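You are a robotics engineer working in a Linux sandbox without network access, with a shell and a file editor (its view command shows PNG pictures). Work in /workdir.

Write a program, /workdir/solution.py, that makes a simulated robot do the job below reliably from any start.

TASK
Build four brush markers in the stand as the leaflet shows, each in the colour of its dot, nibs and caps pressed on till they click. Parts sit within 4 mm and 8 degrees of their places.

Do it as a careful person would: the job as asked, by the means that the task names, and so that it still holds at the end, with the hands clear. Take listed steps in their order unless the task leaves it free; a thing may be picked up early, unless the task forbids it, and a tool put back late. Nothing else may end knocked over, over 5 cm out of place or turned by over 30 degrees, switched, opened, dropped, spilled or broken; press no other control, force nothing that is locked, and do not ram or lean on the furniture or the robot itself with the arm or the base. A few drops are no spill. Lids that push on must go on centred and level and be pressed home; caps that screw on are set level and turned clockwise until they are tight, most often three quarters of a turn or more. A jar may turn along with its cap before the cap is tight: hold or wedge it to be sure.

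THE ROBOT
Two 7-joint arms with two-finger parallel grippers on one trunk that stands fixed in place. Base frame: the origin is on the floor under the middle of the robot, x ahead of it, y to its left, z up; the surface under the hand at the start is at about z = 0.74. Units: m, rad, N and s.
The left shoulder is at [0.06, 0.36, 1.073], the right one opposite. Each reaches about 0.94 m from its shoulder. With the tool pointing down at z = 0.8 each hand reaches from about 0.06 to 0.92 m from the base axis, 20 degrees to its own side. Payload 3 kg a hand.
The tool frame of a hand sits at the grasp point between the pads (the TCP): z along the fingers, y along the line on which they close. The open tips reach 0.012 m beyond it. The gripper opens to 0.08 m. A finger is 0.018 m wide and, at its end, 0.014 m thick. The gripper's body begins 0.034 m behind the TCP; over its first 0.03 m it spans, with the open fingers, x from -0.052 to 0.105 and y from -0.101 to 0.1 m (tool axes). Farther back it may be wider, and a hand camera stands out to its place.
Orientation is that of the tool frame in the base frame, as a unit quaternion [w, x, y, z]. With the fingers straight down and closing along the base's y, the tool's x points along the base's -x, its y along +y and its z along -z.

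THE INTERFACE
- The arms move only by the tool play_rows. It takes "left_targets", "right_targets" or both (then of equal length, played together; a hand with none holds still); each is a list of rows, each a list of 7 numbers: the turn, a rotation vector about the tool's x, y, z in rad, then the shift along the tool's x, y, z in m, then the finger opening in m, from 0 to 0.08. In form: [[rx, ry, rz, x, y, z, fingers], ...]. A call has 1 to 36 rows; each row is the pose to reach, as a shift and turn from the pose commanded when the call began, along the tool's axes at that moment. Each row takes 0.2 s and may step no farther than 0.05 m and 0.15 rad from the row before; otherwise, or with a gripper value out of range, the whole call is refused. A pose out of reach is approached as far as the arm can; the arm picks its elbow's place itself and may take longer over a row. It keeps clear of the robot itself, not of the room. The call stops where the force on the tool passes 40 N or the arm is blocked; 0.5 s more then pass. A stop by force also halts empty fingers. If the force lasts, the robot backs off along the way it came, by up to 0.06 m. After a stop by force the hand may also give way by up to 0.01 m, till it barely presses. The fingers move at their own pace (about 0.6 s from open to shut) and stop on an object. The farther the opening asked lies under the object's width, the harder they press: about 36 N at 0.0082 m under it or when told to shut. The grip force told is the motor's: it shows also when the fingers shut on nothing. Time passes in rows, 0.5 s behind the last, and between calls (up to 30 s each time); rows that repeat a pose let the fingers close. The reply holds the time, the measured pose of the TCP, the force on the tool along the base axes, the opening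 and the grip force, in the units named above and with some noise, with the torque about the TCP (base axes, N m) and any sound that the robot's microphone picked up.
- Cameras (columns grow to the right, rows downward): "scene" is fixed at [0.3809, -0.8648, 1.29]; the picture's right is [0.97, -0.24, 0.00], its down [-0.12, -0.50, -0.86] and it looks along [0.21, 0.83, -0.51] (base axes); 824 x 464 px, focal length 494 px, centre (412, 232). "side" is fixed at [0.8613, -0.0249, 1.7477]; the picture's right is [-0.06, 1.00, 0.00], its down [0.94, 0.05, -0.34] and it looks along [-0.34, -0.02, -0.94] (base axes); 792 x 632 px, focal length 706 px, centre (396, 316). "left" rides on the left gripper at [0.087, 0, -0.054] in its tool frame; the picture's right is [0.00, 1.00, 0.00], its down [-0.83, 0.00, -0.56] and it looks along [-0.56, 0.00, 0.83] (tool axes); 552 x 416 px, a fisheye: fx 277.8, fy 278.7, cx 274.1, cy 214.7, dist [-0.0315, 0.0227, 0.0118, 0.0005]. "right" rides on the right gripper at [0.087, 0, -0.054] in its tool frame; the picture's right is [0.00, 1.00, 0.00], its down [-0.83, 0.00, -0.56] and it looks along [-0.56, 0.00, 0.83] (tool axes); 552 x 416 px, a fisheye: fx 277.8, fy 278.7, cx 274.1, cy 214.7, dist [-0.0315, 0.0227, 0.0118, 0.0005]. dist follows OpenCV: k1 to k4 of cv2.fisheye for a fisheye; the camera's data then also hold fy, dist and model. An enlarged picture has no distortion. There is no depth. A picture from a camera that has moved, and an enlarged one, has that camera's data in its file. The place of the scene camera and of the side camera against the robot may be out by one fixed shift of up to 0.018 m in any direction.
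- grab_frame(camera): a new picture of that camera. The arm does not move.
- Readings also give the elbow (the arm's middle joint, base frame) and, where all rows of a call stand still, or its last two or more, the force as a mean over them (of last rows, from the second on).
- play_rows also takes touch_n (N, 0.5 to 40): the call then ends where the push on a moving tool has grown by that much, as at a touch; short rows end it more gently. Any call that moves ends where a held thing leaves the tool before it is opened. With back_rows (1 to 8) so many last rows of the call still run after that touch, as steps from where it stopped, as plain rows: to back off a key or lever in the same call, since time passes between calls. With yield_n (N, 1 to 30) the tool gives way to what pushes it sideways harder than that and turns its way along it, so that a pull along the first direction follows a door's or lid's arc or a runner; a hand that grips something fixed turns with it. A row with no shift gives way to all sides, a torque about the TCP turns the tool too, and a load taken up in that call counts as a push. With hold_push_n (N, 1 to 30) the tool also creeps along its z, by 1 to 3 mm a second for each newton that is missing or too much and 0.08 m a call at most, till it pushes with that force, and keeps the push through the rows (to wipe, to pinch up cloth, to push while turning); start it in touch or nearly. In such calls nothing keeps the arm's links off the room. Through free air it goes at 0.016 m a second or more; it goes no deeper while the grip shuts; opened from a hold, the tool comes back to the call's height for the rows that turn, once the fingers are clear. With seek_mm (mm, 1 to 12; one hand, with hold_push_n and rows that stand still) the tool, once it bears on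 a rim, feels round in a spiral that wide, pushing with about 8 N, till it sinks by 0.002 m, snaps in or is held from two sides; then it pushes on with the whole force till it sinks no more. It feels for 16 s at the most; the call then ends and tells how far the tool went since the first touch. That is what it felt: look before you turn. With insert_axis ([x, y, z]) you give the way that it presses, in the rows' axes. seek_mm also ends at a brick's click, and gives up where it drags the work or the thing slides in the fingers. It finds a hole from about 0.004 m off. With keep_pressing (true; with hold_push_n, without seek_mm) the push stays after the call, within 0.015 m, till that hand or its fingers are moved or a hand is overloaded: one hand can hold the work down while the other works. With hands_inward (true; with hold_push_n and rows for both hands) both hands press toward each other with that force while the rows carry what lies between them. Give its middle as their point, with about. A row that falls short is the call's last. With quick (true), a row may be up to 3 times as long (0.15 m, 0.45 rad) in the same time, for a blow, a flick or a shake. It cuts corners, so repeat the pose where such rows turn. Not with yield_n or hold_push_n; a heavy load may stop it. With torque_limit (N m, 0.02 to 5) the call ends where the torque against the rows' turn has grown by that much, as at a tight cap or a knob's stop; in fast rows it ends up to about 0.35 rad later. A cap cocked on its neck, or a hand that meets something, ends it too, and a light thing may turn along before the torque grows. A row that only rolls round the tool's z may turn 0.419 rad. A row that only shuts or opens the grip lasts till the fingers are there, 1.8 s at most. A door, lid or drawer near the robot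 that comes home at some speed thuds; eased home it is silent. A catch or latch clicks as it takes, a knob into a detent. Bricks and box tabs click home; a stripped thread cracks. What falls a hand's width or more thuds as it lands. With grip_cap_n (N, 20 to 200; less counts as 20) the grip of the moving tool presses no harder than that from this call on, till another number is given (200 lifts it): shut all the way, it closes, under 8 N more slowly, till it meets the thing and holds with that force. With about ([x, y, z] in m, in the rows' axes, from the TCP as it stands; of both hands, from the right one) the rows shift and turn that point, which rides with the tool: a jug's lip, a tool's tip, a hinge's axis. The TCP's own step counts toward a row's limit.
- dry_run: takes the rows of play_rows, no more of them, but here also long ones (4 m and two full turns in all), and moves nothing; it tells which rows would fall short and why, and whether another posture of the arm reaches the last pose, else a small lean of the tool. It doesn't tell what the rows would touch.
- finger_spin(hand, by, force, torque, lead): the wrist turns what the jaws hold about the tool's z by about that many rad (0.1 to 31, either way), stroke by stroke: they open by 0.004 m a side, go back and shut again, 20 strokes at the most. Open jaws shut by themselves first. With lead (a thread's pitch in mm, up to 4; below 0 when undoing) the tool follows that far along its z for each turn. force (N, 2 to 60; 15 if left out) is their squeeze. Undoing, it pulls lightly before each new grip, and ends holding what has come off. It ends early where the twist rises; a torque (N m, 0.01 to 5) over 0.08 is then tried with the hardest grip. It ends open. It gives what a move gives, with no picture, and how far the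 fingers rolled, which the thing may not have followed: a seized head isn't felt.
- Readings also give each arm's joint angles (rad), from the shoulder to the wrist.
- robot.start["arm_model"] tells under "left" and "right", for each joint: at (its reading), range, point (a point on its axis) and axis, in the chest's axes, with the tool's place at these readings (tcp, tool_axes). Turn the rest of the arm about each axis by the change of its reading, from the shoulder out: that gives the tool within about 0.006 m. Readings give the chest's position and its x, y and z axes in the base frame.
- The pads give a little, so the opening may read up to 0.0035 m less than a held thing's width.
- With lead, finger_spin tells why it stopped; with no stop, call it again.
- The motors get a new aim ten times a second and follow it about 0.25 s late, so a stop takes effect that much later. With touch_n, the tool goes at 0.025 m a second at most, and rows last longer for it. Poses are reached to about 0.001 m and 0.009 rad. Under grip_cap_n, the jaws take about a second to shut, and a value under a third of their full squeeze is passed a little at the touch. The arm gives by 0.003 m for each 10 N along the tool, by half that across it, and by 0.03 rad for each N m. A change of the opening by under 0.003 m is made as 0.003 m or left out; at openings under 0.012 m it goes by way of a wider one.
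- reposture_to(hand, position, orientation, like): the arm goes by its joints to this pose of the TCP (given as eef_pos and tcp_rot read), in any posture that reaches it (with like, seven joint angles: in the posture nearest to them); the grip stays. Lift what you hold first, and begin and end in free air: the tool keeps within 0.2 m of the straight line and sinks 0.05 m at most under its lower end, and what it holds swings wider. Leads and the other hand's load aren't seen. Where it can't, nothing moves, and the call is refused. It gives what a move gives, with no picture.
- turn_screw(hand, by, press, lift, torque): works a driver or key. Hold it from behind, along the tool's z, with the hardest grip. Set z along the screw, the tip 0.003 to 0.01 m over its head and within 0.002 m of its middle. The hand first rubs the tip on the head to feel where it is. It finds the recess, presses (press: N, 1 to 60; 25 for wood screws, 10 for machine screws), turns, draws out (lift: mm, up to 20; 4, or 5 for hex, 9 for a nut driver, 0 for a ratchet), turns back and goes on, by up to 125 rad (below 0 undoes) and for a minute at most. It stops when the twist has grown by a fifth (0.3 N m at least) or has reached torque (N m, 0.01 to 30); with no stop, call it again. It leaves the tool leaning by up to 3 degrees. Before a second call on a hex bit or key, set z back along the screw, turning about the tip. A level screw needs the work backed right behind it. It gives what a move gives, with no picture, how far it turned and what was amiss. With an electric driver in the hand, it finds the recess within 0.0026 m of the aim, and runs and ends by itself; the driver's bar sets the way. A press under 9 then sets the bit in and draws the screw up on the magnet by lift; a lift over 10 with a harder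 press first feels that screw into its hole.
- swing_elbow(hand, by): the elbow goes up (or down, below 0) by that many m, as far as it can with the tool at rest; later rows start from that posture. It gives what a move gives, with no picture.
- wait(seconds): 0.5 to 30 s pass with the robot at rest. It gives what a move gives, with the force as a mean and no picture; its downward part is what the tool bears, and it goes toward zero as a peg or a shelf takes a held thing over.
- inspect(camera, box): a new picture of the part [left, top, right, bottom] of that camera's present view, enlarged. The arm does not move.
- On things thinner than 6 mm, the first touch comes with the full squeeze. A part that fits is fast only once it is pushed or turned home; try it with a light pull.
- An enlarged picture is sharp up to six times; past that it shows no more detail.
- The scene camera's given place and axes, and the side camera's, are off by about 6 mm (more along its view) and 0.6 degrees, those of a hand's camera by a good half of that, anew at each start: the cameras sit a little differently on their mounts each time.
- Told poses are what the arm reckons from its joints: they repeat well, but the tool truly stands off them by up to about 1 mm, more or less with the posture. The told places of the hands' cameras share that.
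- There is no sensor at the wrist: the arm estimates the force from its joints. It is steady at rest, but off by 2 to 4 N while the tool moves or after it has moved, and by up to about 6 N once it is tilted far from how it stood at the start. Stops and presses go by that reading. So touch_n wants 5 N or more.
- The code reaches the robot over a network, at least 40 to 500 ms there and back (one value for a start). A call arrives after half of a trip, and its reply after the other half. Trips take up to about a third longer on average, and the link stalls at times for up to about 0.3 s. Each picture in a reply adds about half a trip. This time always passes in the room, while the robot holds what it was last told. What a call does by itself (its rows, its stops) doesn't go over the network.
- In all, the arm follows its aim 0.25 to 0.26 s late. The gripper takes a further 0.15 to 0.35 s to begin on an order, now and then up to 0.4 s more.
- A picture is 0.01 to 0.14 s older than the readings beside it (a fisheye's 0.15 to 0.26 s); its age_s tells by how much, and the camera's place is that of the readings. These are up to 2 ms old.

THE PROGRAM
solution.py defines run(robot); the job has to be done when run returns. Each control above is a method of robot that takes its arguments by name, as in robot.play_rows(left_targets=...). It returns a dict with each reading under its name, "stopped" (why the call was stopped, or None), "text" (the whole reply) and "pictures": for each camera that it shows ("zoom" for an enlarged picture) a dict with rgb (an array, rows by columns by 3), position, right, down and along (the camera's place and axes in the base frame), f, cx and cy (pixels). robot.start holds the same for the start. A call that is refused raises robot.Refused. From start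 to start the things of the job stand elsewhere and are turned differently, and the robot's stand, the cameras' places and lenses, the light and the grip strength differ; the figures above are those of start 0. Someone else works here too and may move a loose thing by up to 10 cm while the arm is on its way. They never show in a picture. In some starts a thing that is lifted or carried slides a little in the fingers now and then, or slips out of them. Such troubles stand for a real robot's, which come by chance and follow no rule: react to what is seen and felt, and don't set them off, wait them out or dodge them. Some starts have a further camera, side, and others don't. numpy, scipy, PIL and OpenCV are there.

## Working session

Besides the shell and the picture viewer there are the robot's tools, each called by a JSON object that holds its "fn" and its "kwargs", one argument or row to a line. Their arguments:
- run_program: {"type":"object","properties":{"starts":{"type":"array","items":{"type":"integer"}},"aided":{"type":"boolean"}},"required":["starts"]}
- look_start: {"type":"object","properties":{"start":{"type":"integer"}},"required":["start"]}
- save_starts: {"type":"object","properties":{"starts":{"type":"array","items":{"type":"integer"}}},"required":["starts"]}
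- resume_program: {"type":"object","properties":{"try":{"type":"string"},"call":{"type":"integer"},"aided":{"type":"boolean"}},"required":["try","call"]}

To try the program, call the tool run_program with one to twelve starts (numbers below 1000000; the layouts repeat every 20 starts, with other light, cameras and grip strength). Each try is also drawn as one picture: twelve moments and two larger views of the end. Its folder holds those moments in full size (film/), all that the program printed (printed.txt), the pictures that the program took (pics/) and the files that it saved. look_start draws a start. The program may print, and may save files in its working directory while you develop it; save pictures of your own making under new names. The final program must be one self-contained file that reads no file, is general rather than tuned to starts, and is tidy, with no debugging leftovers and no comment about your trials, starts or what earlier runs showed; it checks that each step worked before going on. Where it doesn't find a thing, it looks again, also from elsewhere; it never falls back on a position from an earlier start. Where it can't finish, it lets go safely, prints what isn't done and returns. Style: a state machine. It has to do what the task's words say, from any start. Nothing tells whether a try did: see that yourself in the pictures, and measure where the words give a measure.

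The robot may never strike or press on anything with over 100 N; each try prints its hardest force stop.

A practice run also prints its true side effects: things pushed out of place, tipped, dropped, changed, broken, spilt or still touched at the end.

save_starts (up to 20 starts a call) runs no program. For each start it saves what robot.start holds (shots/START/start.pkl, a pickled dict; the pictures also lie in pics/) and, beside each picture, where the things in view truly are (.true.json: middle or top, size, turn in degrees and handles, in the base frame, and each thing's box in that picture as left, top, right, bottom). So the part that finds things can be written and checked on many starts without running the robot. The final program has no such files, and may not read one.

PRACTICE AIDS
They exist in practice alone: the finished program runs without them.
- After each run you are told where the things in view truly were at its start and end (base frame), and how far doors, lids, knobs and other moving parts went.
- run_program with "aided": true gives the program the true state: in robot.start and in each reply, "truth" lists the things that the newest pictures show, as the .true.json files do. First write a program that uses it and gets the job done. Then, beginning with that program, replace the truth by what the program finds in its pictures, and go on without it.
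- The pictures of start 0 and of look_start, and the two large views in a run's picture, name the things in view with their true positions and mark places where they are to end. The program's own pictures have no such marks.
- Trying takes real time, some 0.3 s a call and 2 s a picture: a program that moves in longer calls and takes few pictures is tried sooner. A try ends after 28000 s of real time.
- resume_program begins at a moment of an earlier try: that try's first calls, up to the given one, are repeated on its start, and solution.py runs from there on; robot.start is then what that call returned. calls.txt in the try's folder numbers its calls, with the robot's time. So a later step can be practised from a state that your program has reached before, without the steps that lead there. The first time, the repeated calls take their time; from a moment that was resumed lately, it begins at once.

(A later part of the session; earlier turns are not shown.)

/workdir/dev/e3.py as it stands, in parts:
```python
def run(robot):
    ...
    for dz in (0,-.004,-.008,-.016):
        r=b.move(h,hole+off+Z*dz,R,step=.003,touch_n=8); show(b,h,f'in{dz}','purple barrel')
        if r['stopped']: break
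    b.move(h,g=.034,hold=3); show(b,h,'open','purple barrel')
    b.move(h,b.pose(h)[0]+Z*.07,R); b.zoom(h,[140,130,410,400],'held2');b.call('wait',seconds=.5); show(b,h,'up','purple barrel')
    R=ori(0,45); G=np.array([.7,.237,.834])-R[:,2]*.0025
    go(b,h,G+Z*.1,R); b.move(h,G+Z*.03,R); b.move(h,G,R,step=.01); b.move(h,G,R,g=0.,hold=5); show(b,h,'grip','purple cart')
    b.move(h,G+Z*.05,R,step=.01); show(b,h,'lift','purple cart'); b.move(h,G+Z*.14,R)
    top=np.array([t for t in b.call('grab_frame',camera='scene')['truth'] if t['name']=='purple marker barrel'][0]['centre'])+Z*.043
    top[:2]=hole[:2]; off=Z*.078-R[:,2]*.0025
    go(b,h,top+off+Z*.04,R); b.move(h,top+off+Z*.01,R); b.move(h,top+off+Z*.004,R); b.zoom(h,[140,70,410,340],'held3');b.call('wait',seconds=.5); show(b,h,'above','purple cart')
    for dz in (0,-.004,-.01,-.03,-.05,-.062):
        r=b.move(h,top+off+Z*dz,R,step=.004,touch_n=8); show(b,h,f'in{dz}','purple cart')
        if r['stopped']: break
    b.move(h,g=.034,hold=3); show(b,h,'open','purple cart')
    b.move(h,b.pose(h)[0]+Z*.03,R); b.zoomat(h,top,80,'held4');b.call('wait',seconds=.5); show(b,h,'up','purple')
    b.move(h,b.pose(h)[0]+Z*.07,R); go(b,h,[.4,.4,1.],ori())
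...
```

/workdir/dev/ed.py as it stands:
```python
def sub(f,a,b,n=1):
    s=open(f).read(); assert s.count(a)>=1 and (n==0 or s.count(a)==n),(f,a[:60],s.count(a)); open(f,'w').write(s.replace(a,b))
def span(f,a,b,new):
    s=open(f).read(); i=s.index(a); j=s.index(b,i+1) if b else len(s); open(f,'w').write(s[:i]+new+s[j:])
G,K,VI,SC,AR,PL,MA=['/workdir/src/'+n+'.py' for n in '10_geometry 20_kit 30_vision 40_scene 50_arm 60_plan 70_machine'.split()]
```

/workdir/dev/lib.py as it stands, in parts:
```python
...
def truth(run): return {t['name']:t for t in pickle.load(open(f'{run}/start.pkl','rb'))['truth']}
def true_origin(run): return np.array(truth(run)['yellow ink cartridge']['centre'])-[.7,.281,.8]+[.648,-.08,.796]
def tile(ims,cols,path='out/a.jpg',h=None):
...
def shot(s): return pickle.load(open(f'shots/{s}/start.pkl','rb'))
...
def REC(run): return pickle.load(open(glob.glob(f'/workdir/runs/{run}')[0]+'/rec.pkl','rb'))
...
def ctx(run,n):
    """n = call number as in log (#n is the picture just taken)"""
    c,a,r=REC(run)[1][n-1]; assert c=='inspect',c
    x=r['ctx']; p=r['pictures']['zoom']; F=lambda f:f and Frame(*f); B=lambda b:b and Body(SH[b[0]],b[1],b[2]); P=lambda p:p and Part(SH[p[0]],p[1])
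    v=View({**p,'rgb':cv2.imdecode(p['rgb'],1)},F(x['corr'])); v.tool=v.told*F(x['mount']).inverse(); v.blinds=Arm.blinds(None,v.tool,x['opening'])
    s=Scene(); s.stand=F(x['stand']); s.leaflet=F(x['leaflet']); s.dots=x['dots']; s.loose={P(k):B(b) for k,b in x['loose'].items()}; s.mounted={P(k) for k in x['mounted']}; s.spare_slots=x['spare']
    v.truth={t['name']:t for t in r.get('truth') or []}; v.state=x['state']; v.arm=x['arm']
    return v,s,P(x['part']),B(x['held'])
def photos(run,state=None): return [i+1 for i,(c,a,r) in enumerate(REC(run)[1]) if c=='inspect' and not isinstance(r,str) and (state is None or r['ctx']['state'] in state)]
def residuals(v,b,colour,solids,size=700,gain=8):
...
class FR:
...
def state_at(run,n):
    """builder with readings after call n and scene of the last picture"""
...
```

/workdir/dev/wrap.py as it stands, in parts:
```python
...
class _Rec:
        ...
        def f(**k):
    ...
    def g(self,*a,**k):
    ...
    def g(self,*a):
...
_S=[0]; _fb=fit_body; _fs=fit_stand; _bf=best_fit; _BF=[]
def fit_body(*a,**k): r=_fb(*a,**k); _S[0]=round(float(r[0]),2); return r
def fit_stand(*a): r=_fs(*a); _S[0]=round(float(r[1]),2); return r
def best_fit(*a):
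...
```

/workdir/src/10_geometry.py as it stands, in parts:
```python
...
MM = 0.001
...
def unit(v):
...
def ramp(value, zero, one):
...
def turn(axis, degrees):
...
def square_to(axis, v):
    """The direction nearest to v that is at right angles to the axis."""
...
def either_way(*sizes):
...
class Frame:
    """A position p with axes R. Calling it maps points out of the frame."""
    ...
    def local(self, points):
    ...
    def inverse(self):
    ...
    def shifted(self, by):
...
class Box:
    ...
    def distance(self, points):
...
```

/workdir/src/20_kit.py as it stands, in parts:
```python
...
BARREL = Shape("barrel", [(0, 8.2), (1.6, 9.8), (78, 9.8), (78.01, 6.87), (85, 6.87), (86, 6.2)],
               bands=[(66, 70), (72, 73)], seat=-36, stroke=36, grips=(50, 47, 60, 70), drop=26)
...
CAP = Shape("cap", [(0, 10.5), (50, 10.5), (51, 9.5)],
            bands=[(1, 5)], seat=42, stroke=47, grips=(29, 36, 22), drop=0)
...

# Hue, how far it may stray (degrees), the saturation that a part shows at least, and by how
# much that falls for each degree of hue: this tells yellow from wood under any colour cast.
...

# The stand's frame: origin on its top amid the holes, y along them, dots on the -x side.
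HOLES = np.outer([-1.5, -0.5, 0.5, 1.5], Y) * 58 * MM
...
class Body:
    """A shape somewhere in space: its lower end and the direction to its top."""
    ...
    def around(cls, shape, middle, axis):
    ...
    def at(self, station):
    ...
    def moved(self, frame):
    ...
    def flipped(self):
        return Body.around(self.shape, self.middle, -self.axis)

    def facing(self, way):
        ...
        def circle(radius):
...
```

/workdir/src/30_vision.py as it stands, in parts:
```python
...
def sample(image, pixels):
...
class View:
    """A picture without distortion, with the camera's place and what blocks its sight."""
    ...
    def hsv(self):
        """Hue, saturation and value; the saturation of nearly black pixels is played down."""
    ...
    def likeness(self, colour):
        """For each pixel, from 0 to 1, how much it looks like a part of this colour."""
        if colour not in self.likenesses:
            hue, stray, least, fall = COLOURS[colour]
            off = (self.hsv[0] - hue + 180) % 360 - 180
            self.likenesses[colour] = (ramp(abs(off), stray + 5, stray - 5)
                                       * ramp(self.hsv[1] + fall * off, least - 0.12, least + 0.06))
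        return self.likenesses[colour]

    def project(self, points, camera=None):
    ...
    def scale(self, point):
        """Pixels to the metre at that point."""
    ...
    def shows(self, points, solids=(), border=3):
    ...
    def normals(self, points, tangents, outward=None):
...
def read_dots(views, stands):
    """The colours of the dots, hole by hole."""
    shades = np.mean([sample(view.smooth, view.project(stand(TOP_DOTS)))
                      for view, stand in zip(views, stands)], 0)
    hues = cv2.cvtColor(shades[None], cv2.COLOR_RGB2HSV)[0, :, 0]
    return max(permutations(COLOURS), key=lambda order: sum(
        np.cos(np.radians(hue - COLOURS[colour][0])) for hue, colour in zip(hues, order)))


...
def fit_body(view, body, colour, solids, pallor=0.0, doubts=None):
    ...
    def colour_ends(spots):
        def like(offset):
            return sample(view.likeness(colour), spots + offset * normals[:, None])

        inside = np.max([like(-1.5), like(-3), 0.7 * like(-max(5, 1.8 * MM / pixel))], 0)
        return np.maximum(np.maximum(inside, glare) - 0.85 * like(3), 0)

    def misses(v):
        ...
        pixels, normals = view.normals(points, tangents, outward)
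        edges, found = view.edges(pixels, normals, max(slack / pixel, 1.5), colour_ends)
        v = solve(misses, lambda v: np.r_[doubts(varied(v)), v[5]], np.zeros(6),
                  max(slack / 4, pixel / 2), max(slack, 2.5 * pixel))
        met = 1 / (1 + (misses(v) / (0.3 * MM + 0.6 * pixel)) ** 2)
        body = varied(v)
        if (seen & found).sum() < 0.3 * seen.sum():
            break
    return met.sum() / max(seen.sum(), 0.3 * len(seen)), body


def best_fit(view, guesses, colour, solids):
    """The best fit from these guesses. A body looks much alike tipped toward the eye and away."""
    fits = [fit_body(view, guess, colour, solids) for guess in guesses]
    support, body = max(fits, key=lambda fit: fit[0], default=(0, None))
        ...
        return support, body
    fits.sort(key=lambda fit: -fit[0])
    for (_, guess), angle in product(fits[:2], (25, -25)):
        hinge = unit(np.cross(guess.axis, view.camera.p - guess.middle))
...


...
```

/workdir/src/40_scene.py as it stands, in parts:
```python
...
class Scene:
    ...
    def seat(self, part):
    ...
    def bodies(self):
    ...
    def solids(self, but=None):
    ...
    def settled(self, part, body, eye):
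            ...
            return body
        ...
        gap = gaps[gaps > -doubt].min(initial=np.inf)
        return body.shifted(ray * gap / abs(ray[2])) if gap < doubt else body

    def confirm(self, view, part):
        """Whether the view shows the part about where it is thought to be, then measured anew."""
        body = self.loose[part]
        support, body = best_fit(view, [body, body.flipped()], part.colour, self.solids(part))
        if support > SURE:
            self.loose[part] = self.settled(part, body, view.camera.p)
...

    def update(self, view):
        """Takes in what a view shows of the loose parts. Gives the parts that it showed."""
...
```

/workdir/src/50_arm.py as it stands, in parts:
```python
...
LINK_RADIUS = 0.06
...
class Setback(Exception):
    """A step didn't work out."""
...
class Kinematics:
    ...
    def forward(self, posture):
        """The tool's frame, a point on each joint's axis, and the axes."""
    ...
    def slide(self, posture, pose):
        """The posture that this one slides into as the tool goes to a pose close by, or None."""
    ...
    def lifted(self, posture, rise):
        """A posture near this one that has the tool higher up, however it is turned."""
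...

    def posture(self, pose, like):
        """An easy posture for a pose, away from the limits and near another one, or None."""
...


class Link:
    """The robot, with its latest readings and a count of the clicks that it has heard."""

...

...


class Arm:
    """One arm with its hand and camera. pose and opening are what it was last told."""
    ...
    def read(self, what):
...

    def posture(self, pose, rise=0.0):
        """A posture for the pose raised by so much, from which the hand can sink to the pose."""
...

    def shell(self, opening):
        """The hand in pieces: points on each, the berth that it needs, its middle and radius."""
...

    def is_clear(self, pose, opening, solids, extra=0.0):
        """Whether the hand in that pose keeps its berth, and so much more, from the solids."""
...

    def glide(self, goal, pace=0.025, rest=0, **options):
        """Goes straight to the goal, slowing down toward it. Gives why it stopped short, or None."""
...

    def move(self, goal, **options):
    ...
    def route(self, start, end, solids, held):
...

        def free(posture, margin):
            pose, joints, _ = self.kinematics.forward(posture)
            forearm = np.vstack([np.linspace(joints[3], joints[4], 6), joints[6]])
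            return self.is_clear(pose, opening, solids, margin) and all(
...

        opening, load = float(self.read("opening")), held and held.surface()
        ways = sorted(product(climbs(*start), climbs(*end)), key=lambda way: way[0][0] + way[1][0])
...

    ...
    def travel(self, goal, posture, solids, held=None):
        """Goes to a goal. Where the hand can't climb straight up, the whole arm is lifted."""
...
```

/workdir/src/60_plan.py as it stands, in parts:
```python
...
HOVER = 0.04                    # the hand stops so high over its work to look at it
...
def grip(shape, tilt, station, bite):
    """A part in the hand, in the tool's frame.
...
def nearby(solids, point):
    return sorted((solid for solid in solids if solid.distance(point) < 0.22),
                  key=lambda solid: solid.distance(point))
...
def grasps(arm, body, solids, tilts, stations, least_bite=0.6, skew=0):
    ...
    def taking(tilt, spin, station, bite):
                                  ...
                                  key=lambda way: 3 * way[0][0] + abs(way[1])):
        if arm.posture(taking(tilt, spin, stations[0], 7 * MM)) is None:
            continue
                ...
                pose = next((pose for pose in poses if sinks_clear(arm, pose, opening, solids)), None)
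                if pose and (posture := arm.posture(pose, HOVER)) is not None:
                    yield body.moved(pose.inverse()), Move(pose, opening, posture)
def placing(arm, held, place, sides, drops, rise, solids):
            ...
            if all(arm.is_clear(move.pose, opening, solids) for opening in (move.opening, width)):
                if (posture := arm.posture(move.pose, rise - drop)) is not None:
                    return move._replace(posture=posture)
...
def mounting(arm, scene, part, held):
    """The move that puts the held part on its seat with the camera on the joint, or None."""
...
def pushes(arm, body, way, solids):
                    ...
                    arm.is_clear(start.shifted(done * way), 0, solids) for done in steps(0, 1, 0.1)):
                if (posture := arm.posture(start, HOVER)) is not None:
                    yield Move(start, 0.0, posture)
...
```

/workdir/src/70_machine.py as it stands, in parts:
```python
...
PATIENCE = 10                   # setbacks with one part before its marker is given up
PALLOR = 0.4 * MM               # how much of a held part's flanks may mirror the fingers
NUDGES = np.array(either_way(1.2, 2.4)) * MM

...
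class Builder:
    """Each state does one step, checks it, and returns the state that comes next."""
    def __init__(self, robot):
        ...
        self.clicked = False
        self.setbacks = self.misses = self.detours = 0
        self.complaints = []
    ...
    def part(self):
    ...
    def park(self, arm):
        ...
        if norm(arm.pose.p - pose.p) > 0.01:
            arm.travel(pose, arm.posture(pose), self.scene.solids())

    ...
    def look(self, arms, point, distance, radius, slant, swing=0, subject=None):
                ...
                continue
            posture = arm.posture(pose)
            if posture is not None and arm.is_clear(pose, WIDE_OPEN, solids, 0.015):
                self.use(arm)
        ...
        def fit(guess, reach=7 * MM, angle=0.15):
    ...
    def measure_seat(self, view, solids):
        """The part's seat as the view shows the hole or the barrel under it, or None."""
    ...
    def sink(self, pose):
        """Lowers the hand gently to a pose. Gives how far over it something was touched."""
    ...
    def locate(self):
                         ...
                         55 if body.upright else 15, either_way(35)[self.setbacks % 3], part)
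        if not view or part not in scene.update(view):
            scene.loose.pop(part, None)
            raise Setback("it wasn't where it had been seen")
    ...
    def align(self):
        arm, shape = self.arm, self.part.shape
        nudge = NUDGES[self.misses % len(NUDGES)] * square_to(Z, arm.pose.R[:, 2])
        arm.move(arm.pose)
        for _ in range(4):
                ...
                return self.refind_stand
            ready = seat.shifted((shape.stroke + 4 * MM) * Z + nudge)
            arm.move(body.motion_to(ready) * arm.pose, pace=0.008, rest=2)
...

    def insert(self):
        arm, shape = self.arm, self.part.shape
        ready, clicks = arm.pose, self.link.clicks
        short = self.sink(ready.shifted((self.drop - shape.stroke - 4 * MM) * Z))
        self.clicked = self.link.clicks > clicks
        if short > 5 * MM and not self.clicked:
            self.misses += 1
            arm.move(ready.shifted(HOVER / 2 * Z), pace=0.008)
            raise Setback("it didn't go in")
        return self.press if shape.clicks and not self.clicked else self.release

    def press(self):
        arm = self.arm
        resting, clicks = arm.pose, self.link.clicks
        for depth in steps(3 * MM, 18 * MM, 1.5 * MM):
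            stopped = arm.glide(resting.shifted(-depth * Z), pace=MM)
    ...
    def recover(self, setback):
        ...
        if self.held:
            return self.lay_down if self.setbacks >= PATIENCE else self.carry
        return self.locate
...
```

View /workdir/out/a.jpg

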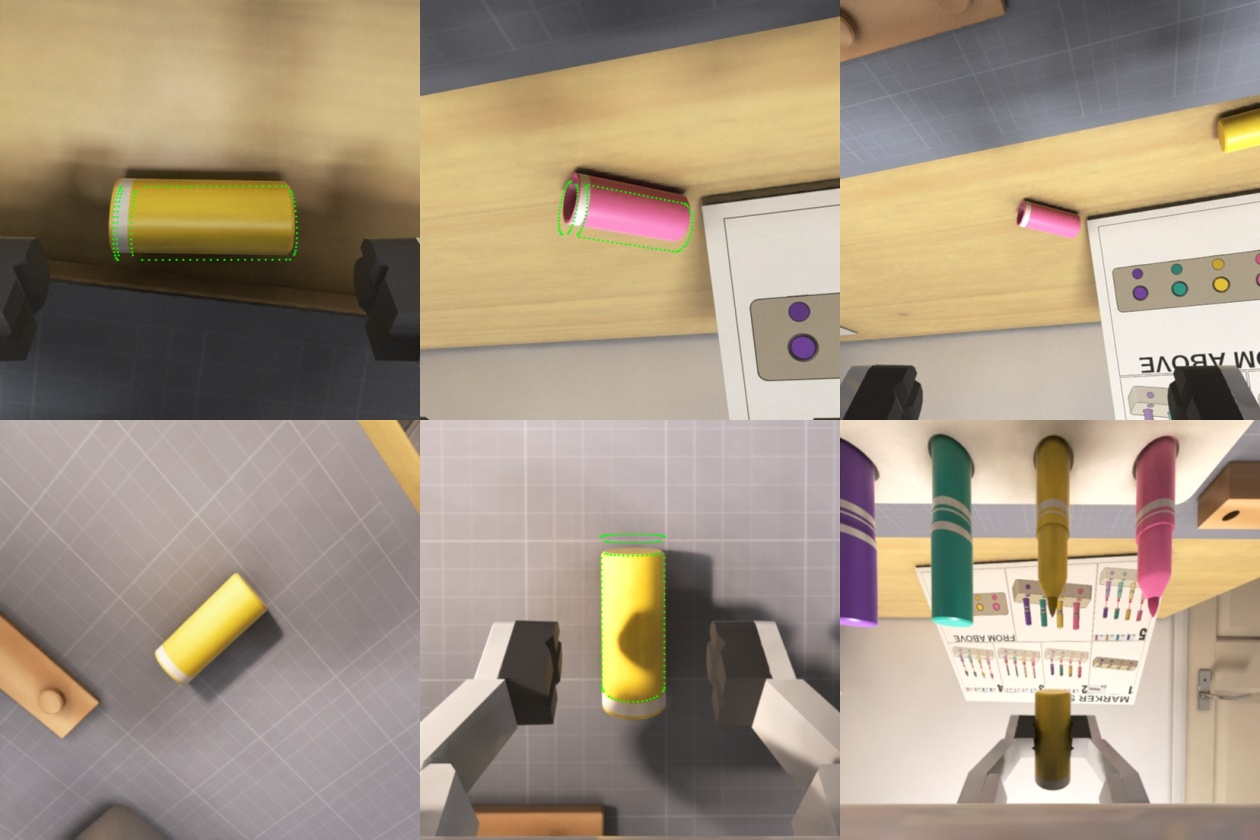

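```bash
cd /workdir
python3 - <<'E'
exec(open('dev/lib.py').read())
R='015_start34'
v,s,p,h=ctx(R,525); b=s.loose[p]; q,f=fit_body(v,b,p.colour,s.solids(p)); print(q,f.middle,f.axis)
t=np.array(v.truth['pink marker cap']['centre']); q,g=fit_body(v,Body.around(CAP,t,square_to(Z,b.axis)),p.colour,s.solids(p)); print(q,g.middle-t)
side=unit(np.cross(g.axis,v.camera.p-g.middle)); P=v.project(t+np.outer(np.linspace(-.013,.013,14),side))
print(np.c_[sample(v.smooth,P),sample(v.hsv[0],P),sample(v.hsv[1],P)*100,sample(v.likeness('pink'),P)*100].round().astype(int).tolist())
# band whiteness
for R in sorted(glob.glob('runs/01[45]_*')):
    R=R[5:]; o=[]
    for n in photos(R,['locate','align']):
        v,s,p,h=ctx(R,n)
        if p.shape is not CAP or (not h and p not in s.loose) or (p.colour,bool(h)) in [x[0] for x in o]: continue
        q,b=fit_body(v,h.moved(v.tool) if h else s.loose[p],p.colour,s.solids(p))
        if q<.7: continue
        e=square_to(b.axis,v.camera.p-b.middle); rad=np.array([turn(b.axis,a)@e for a in range(-50,51,10)])*CAP.radius
        S=lambda st:sample(v.smooth,v.project(b.at(st*MM)+rad))
        o.append(((p.colour,bool(h)),f"{p.colour[:2]}{'H'*bool(h)} {np.median(S(3).min(1)/S(8).max(1)):.2f}/{np.median(S(53).min(1)/S(48).max(1)):.2f}"))
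    print(R[-4:],' '.join(x[1] for x in o))
E
```

```text
0.34240023988819124 [ 0.9045 -0.1266  0.7583] [0.6279 0.7777 0.0297]
0.6651912691051766 [ 0.0002 -0.0012  0.0003]
[[112, 91, 63, 33, 42, 0], [35, 18, 15, 7, 51, 21], [110, 55, 44, 10, 58, 0], [121, 56, 50, 4, 57, 46], [152, 68, 74, 355, 54, 100], [181, 82, 103, 348, 54, 100], [205, 95, 128, 342, 53, 100], [223, 108, 152, 337, 50, 100], [241, 127, 178, 333, 46, 100], [252, 150, 200, 330, 40, 100], [253, 148, 203, 329, 41, 100], [255, 146, 203, 329, 42, 100], [240, 170, 181, 351, 29, 59], [210, 181, 125, 39, 39, 0]]
art0 pu 1.21/0.57 puH 1.24/5.38 ye 0.88/0.37 yeH 0.92/3.04 pi 0.86/0.50 piH 0.92/3.51
art1 pu 1.23/0.62 puH 1.25/3.23 te 0.36/0.36 ye 0.81/0.24 yeH 0.74/3.11 pi 0.71/0.24 piH 0.75/2.36
rt10 pu 1.17/0.37 puH 1.24/5.17 te 1.31/0.48 teH 1.44/3.29 ye 0.91/0.37 yeH 0.88/2.32 pi 0.80/0.33 piH 0.87/3.49
art2 pu 1.22/0.34 te 1.32/0.61 teH 1.49/3.64 ye 0.89/0.35 yeH 0.91/3.72 pi 0.81/0.39 piH 0.90/3.61
art7 puH 1.25/5.13 te 1.31/0.62 teH 1.41/3.98 ye 0.86/0.36 yeH 0.88/3.36 pi 0.90/0.42 piH 0.90/3.35
art9 pu 1.21/0.60 puH 1.23/0.00 te 1.28/0.63 teH 1.25/0.00 yeH 0.75/2.98 pi 0.80/0.30 piH 0.79/0.00
rt24 pu 1.23/0.42 puH 2.70/1.23 te 1.27/0.47 teH 1.28/3.97 ye 0.89/0.45 yeH 1.17/0.88 pi 1.00/0.43 piH 0.86/2.74
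rt26 pu 1.22/0.48 puH 1.23/3.86 te 1.28/0.56 teH 1.32/5.19 ye 0.37/0.79 yeH 0.87/3.36 pi 0.83/0.35 piH 0.85/3.27
rt34 pu 1.21/0.47 puH 1.24/5.89 te 1.36/0.32 teH 1.35/6.33 ye 0.49/0.90
rt36 pu 1.26/0.31 puH 1.20/5.68 teH 1.19/5.00 ye 0.81/0.39 yeH 0.76/3.05 pi 0.76/0.39 piH 0.82/2.34
rt37 pu 1.21/0.50 puH 1.25/4.91 te 1.21/0.69 teH 1.32/4.04 ye 0.78/0.34 yeH 0.83/3.24 pi 0.76/0.36 piH 0.82/3.35
rt38 pi 0.88/0.40 te 1.30/0.42 teH 1.33/5.66 piH 0.91/3.57 pu 1.25/0.47 puH 1.23/5.00 yeH 0.88/3.53
```

```bash
cd /workdir; python3 - <<'E'
exec(open('dev/lib.py').read())
R='015_start34'; ims=[]
for n in (525,527,529):
    v,s,p,h=ctx(R,n); t=np.array(v.truth['pink marker cap']['centre']); q,g=fit_body(v,Body.around(CAP,t,np.array([.616,.788,0])),p.colour,s.solids(p)); print(q,g.middle-t,v.camera.p,REC(R)[1][n-1][2]['pictures']['zoom'].get('age_s'),[c for c,a,r in REC(R)[1][n-3:n]])
    ims.append(residuals(v,g,'pink',s.solids(p),450))
tile(ims,3); print(s.leaflet.p,s.leaflet.local(t))
# barrel bias
from collections import defaultdict
for pal in (0,.4):
  E=[]
  for R in sorted(glob.glob('runs/01[45]_*')):
    R=R[5:]; st=REC(R)[0]; o=np.array([t for t in st['truth'] if t['name']=='yellow ink cartridge'][0]['centre'])-[.7,.281,.8]+[.648,-.08,.796] if any(t['name']=='yellow ink cartridge' for t in st['truth']) else None; e=[]
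    if o is None: continue
    for n in photos(R,['align']):
        v,s,p,h=ctx(R,n)
        if p.shape is not BARREL: continue
        b=h.moved(v.tool); q,b=fit_body(v,b,p.colour,s.solids(),pal*MM); sd,_=fit_stand(v,s.stand,[*s.bodies().values(),b]); hole=HOLES[s.dots.index(p.colour)]
        t=v.truth[p.colour+' marker barrel']; e.append([*((b.middle-t['centre'])-(sd(hole)-o-hole))*1e3,np.degrees(b.axis[0]),t['tilt']])
    E+=e
    if R[-2:] in('24','37'): print('  ',R,np.mean(e,0).round(1))
  print(pal,np.mean(E,0).round(2),np.std(E,0).round(2))
for R,nm,ns in (('015_start24','yellow barrel',(97,98,104,105,111,112)),('015_start37','pink barrel',(124,125,126,131,132,133,139,140))):
    print([(n,[(t['centre'],t['tilt']) for t in REC(R)[1][n-1][2].get('truth') or [] if all(w in t['name'] for w in nm.split())]) for n in ns])
E
```

```text
0.676783895854181 [ 0.0004 -0.0012  0.0003] [ 0.7206 -0.0765  0.8443] 0.229 ['reposture_to', 'play_rows', 'inspect']
0.9194024067274779 [-0.0013 -0.002   0.0021] [ 0.6746 -0.064   0.9169] 0.204 ['inspect', 'reposture_to', 'inspect']
0.6631251032088185 [ 0.0009 -0.0012  0.0009] [ 0.7173 -0.0768  0.845 ] 0.22 ['inspect', 'reposture_to', 'inspect']
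[0.9231 0.1132 0.7406] [-0.0192 -0.2399  0.0104]
   015_start24 [ 0.   0.  -0.  -0.2  0.5]
   015_start37 [-0.5 -0.8  0.3 -0.1  0.5]
0 [ 0.13 -0.3   0.09 -0.08  0.82] [0.46 0.46 0.39 0.24 1.95]
   015_start24 [-0.1  0.  -0.  -0.2  0.5]
   015_start37 [-0.6 -0.8  0.3 -0.1  0.5]
0.4 [ 0.04 -0.29  0.07  0.01  0.82] [0.45 0.45 0.39 0.23 1.95]
[(97, [([0.499, -0.051, 0.842], 1)]), (98, [([0.498, -0.05, 0.836], 1)]), (104, [([0.499, -0.051, 0.843], 0)]), (105, [([0.499, -0.05, 0.837], 0)]), (111, [([0.497, -0.051, 0.843], 0)]), (112, [([0.497, -0.051, 0.816], 0)])]
[(124, [([0.649, 0.156, 0.881], 1)]), (125, [([0.649, 0.158, 0.842], 1)]), (126, [([0.649, 0.158, 0.837], 1)]), (131, [([0.65, 0.157, 0.88], 1)]), (132, [([0.65, 0.158, 0.843], 1)]), (133, [([0.65, 0.158, 0.837], 1)]), (139, [([0.648, 0.158, 0.843], 1)]), (140, [([0.648, 0.158, 0.814], 0)])]
```

View /workdir/out/a.jpg

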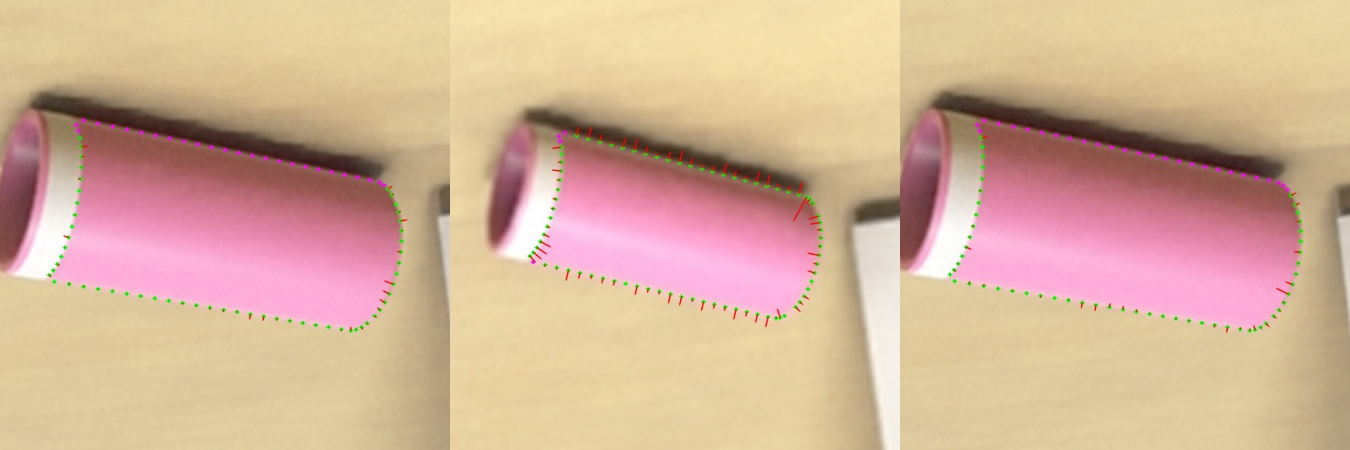

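```bash
cd /workdir; cat > dev/t1.py <<'E'
exec(open('dev/lib.py').read())
from collections import defaultdict
E=defaultdict(list)
def pose(r,a): return Frame(r[a+'_eef_pos'],Rotation.from_quat(np.roll(r[a+'_tcp_rot'],-1)).as_matrix())
for R in sorted(glob.glob(f'runs/{sys.argv[1]}_*')):
    R=R[5:]; rec=REC(R)[1]; done=set()
    for n in photos(R,['align']):
        if 'touch_n' not in rec[n+1][1]: continue
        v,s,p,h=ctx(R,n)
        if p in done: continue
        done.add(p); b=Builder(FR(REC(R)[0])); b.scene=s; b.jobs=[p]; b.held=h
        q,body=fit_body(v,h.moved(v.tool),p.colour,s.solids(),PALLOR); h=body.moved(v.tool.inverse()); seat=b.measure_seat(v,[body])
        e=np.r_[[(h.moved(pose(rec[k][2],v.arm)).foot-seat.foot)[:2]*1e3 for k in (n,n+1)]].ravel()
        if rec[n+1][2]['stopped'] and p.shape is BARREL: print(R,n,e)
        E[p.shape.name].append(e)
for k,e in E.items(): print(k,len(e),np.mean(e,0).round(2),np.std(e,0).round(2),np.abs(e).max(0).round(1))
E
python3 dev/t1.py 015
```

```text
015_start24 96 [ 0.0696  0.4529 -0.0304  0.7529]
015_start37 124 [-0.0279  0.3888 -0.2279  0.1888]
barrel 24 [-0.55  0.06 -0.51  0.03] [0.44 0.26 0.43 0.38] [1.5 0.8 1.1 0.8]
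cartridge 24 [-0.53  0.07 -0.45  0.04] [0.44 0.46 0.41 0.42] [1.2 0.9 1.2 0.8]
nib 24 [-0.    0.09  0.03  0.16] [0.43 0.36 0.44 0.33] [0.9 0.7 1.  0.8]
cap 22 [-0.09  0.11  0.17  0.23] [0.5  0.45 0.36 0.49] [1.2 0.8 1.1 1.1]
```

```bash
cd /workdir; python3 - <<'E'
exec(open('dev/lib.py').read())
ims=[]
for s,cam in ((0,'side'),(8,'side'),(0,'scene')):
    st=shot(s); link=Link(FR(st)); v=View(st['pictures'][cam]); im=v.rgb.astype(np.uint8).copy()
    for n in ('left','right'):
        a=Arm(link,n); _,j,ax=a.kinematics.forward(a.read('joint angles'))
        for P,c in ((np.vstack([np.linspace(j[3],j[4],6),j[6]]),(0,255,0)),([j[4]+.07*ax[5],j[4]+.06*ax[5]+.08*unit(j[3]-j[4])],(255,0,0))):
            for p in P: cv2.circle(im,tuple(v.project(p).astype(int).tolist()),int(.06*v.scale(p)),c,1)
    ims.append(im)
tile(ims,3,h=400)
E
```

```text
(no output)
```

View /workdir/out/a.jpg

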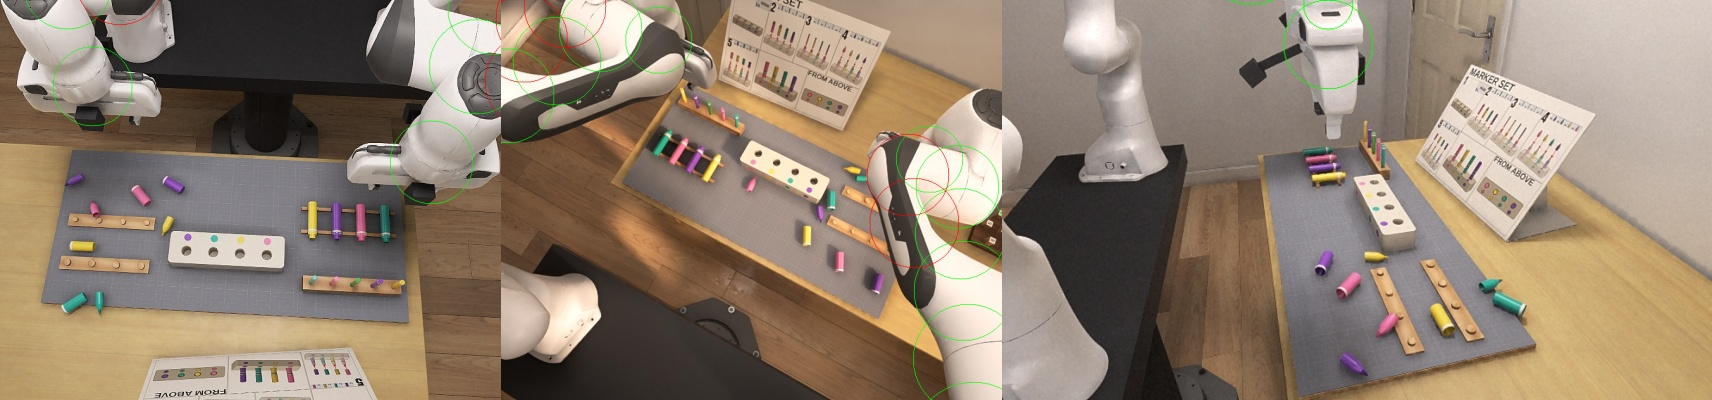

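```bash
cd /workdir; python3 - <<'E'
exec(open('dev/ed.py').read())
span(AR,'    def posture(self, pose, like):','class Link','''    def ranked(self, pose, like):
        """The postures for a pose, first those that are far from the limits and like another."""
        postures = self.postures(pose)
        room = np.minimum(postures - self.low, self.high - postures) / [1, 1, 1, 2, 1, 1.5, 1]
        cost = (40 * (np.maximum(0.25 - room, 0) ** 2).sum(1) + 0.3 * postures[:, 2] ** 2
                + 0.15 * abs(postures - like).sum(1))
        return postures[cost.argsort()]


''')
span(AR,'    def posture(self, pose, rise=0.0):','    def shell(','''    def reaches(self, pose):
        return len(self.kinematics.postures(pose)) > 0

    def posture(self, pose, solids, rise=0.0):
        """A posture for the pose raised by so much, from which the hand can sink to the pose."""
        kinematics = self.kinematics
        for midway in kinematics.ranked(pose.shifted(rise / 2 * Z), self.read("joint angles"))[:48:6]:
            low, high = (kinematics.slide(midway, pose.shifted(height * Z)) for height in (0, rise))
            if low is not None and high is not None and self.forearm_is_clear(low, solids, 0.012):
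                return high
        return None

''')
sub(AR,'''    def glide(self''','''    def forearm_is_clear(self, posture, solids, margin):
        _, joints, axes = self.kinematics.forward(posture)
        line = np.linspace(joints[4], joints[3], 9)
        points = np.vstack([line, line[:4] + 0.07 * axes[5], np.linspace(joints[4], joints[6], 4)])
        return all(solid.distance(points).min() > LINK_RADIUS + margin for solid in solids)

    def glide(self''')
span(AR,'''            pose, joints, _ = self.kinematics.forward(posture)
            forearm''','''        opening, load''','''            pose = self.kinematics.forward(posture)[0]
            return (self.is_clear(pose, opening, solids, margin)
                    and self.forearm_is_clear(posture, solids, margin)
                    and all(solid.distance(pose(load)).min() > 2 * margin for solid in solids if held))

''')
sub(PL,'if arm.posture(taking(tilt, spin, stations[0], 7 * MM)) is None:','if not arm.reaches(taking(tilt, spin, stations[0], 7 * MM)):')
sub(PL,'arm.posture(pose, HOVER)','arm.posture(pose, solids, HOVER)')
sub(PL,'arm.posture(move.pose, rise - drop)','arm.posture(move.pose, solids, rise - drop)')
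sub(PL,'arm.posture(start, HOVER)','arm.posture(start, solids, HOVER)')
sub(PL,'solid.distance(point) < 0.22','solid.distance(point) < 0.3')
sub(MA,'''            arm.travel(pose, arm.posture(pose), self.scene.solids())''','''            arm.travel(pose, arm.posture(pose, []), self.scene.solids())''')
sub(MA,'posture = arm.posture(pose)\n','posture = arm.posture(pose, solids)\n')
# insertion
sub(MA,'NUDGES = np.array(either_way(1.2, 2.4)) * MM','NUDGES = np.array([0 * X, -X, Y, -Y, X]) * 1.2 * MM')
sub(MA,'''        nudge = NUDGES[self.misses % len(NUDGES)] * square_to(Z, arm.pose.R[:, 2])
''','')
sub(MA,'(shape.stroke + 4 * MM) * Z + nudge)','(shape.stroke + 4 * MM) * Z)')
span(MA,'    def insert(','    def press(','''    def insert(self):
        """Lowers the part to its seat. Where it lands on a rim, it is tried again close by."""
        arm, shape = self.arm, self.part.shape
        ready, clicks = arm.pose, self.link.clicks
        for nudge in NUDGES * (1 + self.setbacks % 2):
            if nudge.any():
                arm.move(ready.shifted(nudge), pace=0.008)
            short = self.sink(arm.pose.shifted((self.drop - shape.stroke - 4 * MM) * Z))
            self.clicked = self.link.clicks > clicks
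            if self.clicked or short < 5 * MM:
                return self.press if shape.clicks and not self.clicked else self.release
        arm.move(ready.shifted(HOVER / 2 * Z), pace=0.008)
        raise Setback("it didn't go in")

''')
sub(MA,'self.setbacks = self.misses = self.detours = 0','self.setbacks = self.detours = 0',2)
sub(MA,'return self.lay_down if self.setbacks >= PATIENCE else self.carry','return self.carry if self.setbacks % 3 and self.setbacks < PATIENCE else self.lay_down')
# vision
sub(VI,'''        def like(offset):
            return sample(view.likeness(colour), spots + offset * normals[:, None])

        inside = np.max([like(-1.5), like(-3), 0.7 * like(-max(5, 1.8 * MM / pixel))], 0)
        return np.maximum(np.maximum(inside, glare) - 0.85 * like(3), 0)
''','''        def like(offset, image=view.likeness(colour)):
            return sample(image, spots + offset * normals[:, None])

        inside = np.max([like(-1.5), like(-3), 0.7 * like(-max(5, 1.8 * MM / pixel))], 0)
        as_bright = ramp(like(3, view.hsv[2]) / (like(-3, view.hsv[2]) + 1), 0.3, 0.6)
        return np.maximum(np.maximum(inside, glare) - 0.85 * like(3) * as_bright, 0)
''')
sub(VI,'''    return met.sum() / max(seen.sum(), 0.3 * len(seen)), body
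''','''    support = met.sum() / max(seen.sum(), 0.3 * len(seen))
    if body.shape is CAP:
        support *= 1 - 0.3 * band_missing(view, body, colour, solids)
    return support, body
''')
sub(VI,'''def fit_body(''','''def band_missing(view, cap, colour, solids):
    """From 0 to 1, how plainly the band that marks a cap's open end isn't white in the view."""
    toward = square_to(cap.axis, view.camera.p - cap.foot)
    arc = CAP.radius * np.array([turn(cap.axis, angle) @ toward for angle in range(-50, 51, 10)])
    band, beside = cap.at(3 * MM) + arc, cap.at(8 * MM) + arc
    seen = view.shows(band, solids) & view.shows(beside, solids)
    white = sample(view.smooth, view.project(band)).min(1) + 1
    paint = sample(view.smooth, view.project(beside)).max(1) + 1
    misses = abs(np.log(paint / white / COLOURS[colour].brightness))[seen]
    return ramp(np.median(misses), 0.2, 0.55) if seen.any() else 0


def fit_body(''')
sub(VI,'''    fits.sort(key=lambda fit: -fit[0])
''','''    if body.shape is CAP:
        fits.append(fit_body(view, body.flipped(), colour, solids))
    fits.sort(key=lambda fit: -fit[0])
''')
sub(VI,'hue, stray, least, fall = COLOURS[colour]','hue, stray, least, fall, _ = COLOURS[colour]')
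sub(VI,'COLOURS[colour][0]','COLOURS[colour].hue')
span(K,'# Hue, how far','# The stand\'s frame','''# Hue and how far it may stray (degrees); the saturation that a part shows at least, and by how
# much that falls for each degree of hue, which tells yellow from wood; brightness against white.
Paint = namedtuple("Paint", "hue stray least fall brightness")
COLOURS = {"pink": Paint(342, 26, 0.3, 0, 1.2), "yellow": Paint(53, 16, 0.48, 0.01, 1.2),
           "teal": Paint(168, 32, 0.33, 0, 0.77), "purple": Paint(279, 33, 0.33, 0, 0.82)}

''')
sub(K,'''        return Body.around(self.shape, self.middle, -self.axis)
''','''        """The body end for end, with its colour where it was: a cap's band moves to the far side."""
        shift = CAP.bands[0, 1] * (self.shape is CAP)
        return Body.around(self.shape, self.middle + shift * self.axis, -self.axis)
''')
sub(SC,'if gap < doubt else body','if gap < doubt + 8 * MM * (not crowded) else body')
sub(MA,'''        if not view or part not in scene.update(view):
''','''        if not view or not (part in scene.update(view) or scene.confirm(view, part)):
''')
sub(SC,'''        body = self.loose[part]
        support, body = best_fit(view, [body, body.flipped()], part.colour, self.solids(part))
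''','''        guesses = [self.loose[part]] if part in self.loose else []
        support, body = best_fit(view, guesses, part.colour, self.solids(part))
''')
E
cat > dev/r1.py <<'E'
exec(open('dev/lib.py').read())
b=state_at('015_start24',502); a=b.arm; p=b.part; b.scene.loose.pop(p); held=grip(CAP,50,.029,.009)
mv=mounting(a,b.scene,p,held); print(mv.pose.p,mv.pose.R[:,2],mv.posture,a.read('joint angles'))
q=mv.posture
for r in np.arange(.03,.3,.03):
    q=a.kinematics.slide(q,mv.pose.shifted((r+.087)*Z))
    if q is None: print('stall',r); break
for l in (0,.1,.3):
  print([a.kinematics.forward(q)[0].p.round(2).tolist() for q in np.linspace(a.kinematics.lifted(a.read('joint angles'),l),a.kinematics.lifted(mv.posture,l),7)])
print(a.kinematics.ranked(mv.pose,np.zeros(7))[::8].round(1))
print(a.kinematics.ranked(a.pose,np.zeros(7))[::8].round(1))
E
python3 dev/r1.py
```

```text
[ 0.4923 -0.0511  0.867 ] [ 0.766   0.0001 -0.6428] [ 2.0235  0.784  -1.4302  2.1611 -2.5583 -0.2154 -2.7537] [-1.203  0.717  0.688  2.609 -2.496 -0.326 -2.656]
stall 0.15
[[0.33, -0.29, 0.81], [0.29, -0.28, 0.74], [0.28, -0.31, 0.7], [0.32, -0.34, 0.69], [0.41, -0.32, 0.73], [0.49, -0.21, 0.82], [0.49, -0.05, 0.95]]
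[[0.35, -0.3, 0.87], [0.32, -0.29, 0.8], [0.31, -0.3, 0.75], [0.34, -0.33, 0.74], [0.43, -0.31, 0.78], [0.5, -0.21, 0.89], [0.49, -0.05, 1.05]]
[[0.43, -0.4, 0.93], [0.43, -0.35, 0.86], [0.41, -0.34, 0.79], [0.43, -0.36, 0.78], [0.51, -0.33, 0.85], [0.57, -0.21, 1.02], [0.49, -0.05, 1.25]]
[[ 2.   1.1 -1.1  2.2  2.2  0.  -0.8]
 [ 2.   1.  -1.   2.2  2.4 -0.  -1. ]
 [ 2.2  1.2 -1.1  2.3  2.1  0.2 -0.5]
 [ 2.3  1.4 -1.2  2.4  2.   0.4 -0.3]
 [ 1.8  0.7 -1.2  2.2 -2.2  0.  -3.1]
 [ 1.9  0.8 -1.2  2.2 -2.5 -0.  -2.8]
 [ 1.9  0.9 -1.2  2.2 -2.6 -0.1 -2.6]
 [ 1.9  0.8 -1.   2.6  0.4 -0.4  0.8]
 [ 1.9  0.9 -1.1  2.6  0.2 -0.4  1. ]
 [ 1.9  0.9 -1.1  2.6  0.1 -0.4  1.1]
 [-1.1 -1.1  2.1  2.3  2.1  0.1 -0.7]
 [ 2.   0.9 -1.2  2.6 -0.1 -0.4  1.3]
 [ 2.   1.  -1.2  2.6 -0.2 -0.4  1.4]
 [-1.2 -1.   2.1  2.2  2.5 -0.  -1.1]
 [-1.3 -0.8  1.9  2.2 -2.4 -0.  -2.9]
 [-1.3 -0.7  2.   2.2 -2.2  0.  -3.1]
 [-1.3 -0.7  2.   2.3 -2.1  0.1 -3.2]
 [-0.8  1.5  1.4  2.5 -2.5  1.6  1.8]
 [ 1.7  0.7 -0.7  2.5  0.9 -0.5  0.3]
 [-0.8 -1.6  1.9  2.4  2.   0.5 -0.2]
 [-1.2 -1.   1.9  2.6 -0.3 -0.4  1.4]
 [ 1.9  1.  -1.1  2.1  2.7 -0.1 -1.5]
 [-1.2 -0.9  2.1  2.6  0.2 -0.4  1. ]
 [ 1.6  0.7 -0.6  2.5  1.  -0.5  0.1]
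 [-1.3 -0.8  2.2  2.6  0.4 -0.4  0.8]
 [-1.1 -1.1  1.8  2.5 -0.7 -0.4  1.8]
 [ 2.4 -1.3 -1.7  2.5 -2.4  1.5  1.9]
 [-1.4 -0.7  2.3  2.5  0.8 -0.4  0.4]
 [ 2.4 -1.2 -1.7  2.5 -2.4  1.5  2. ]
 [ 2.3 -1.6 -1.7  2.6 -2.6  1.7  1.7]]
[[-1.2  0.7  0.7  2.6 -2.6 -0.3 -2.6]
 [-1.4  0.9  1.2  2.6  2.5 -0.3 -1.2]
 [-1.1  0.7  0.6  2.7 -2.3 -0.4 -2.9]
 [-1.5  1.   1.3  2.6  2.3 -0.4 -0.9]
 [-1.5  1.1  1.3  2.7  2.2 -0.4 -0.8]
 [-1.4  0.9  1.1  2.6  2.7 -0.3 -1.4]
 [ 1.7 -1.  -1.8  2.7  2.3 -0.4 -0.9]
 [-1.4  0.9  1.1  2.6  2.7 -0.3 -1.4]
 [-1.3  0.8  0.8  2.6 -2.8 -0.3 -2.3]
 [ 1.9 -0.7 -2.4  2.6 -2.5 -0.3 -2.6]
 [-1.5 -0.8  1.7  3.   1.8  1.4  0.3]
 [-1.5  1.2  1.4  2.7  1.9 -0.5 -0.5]
 [ 2.  -0.7 -2.6  2.7 -2.2 -0.4 -3. ]
 [ 2.2 -0.6 -2.8  2.7 -2.  -0.5 -3.2]]
```

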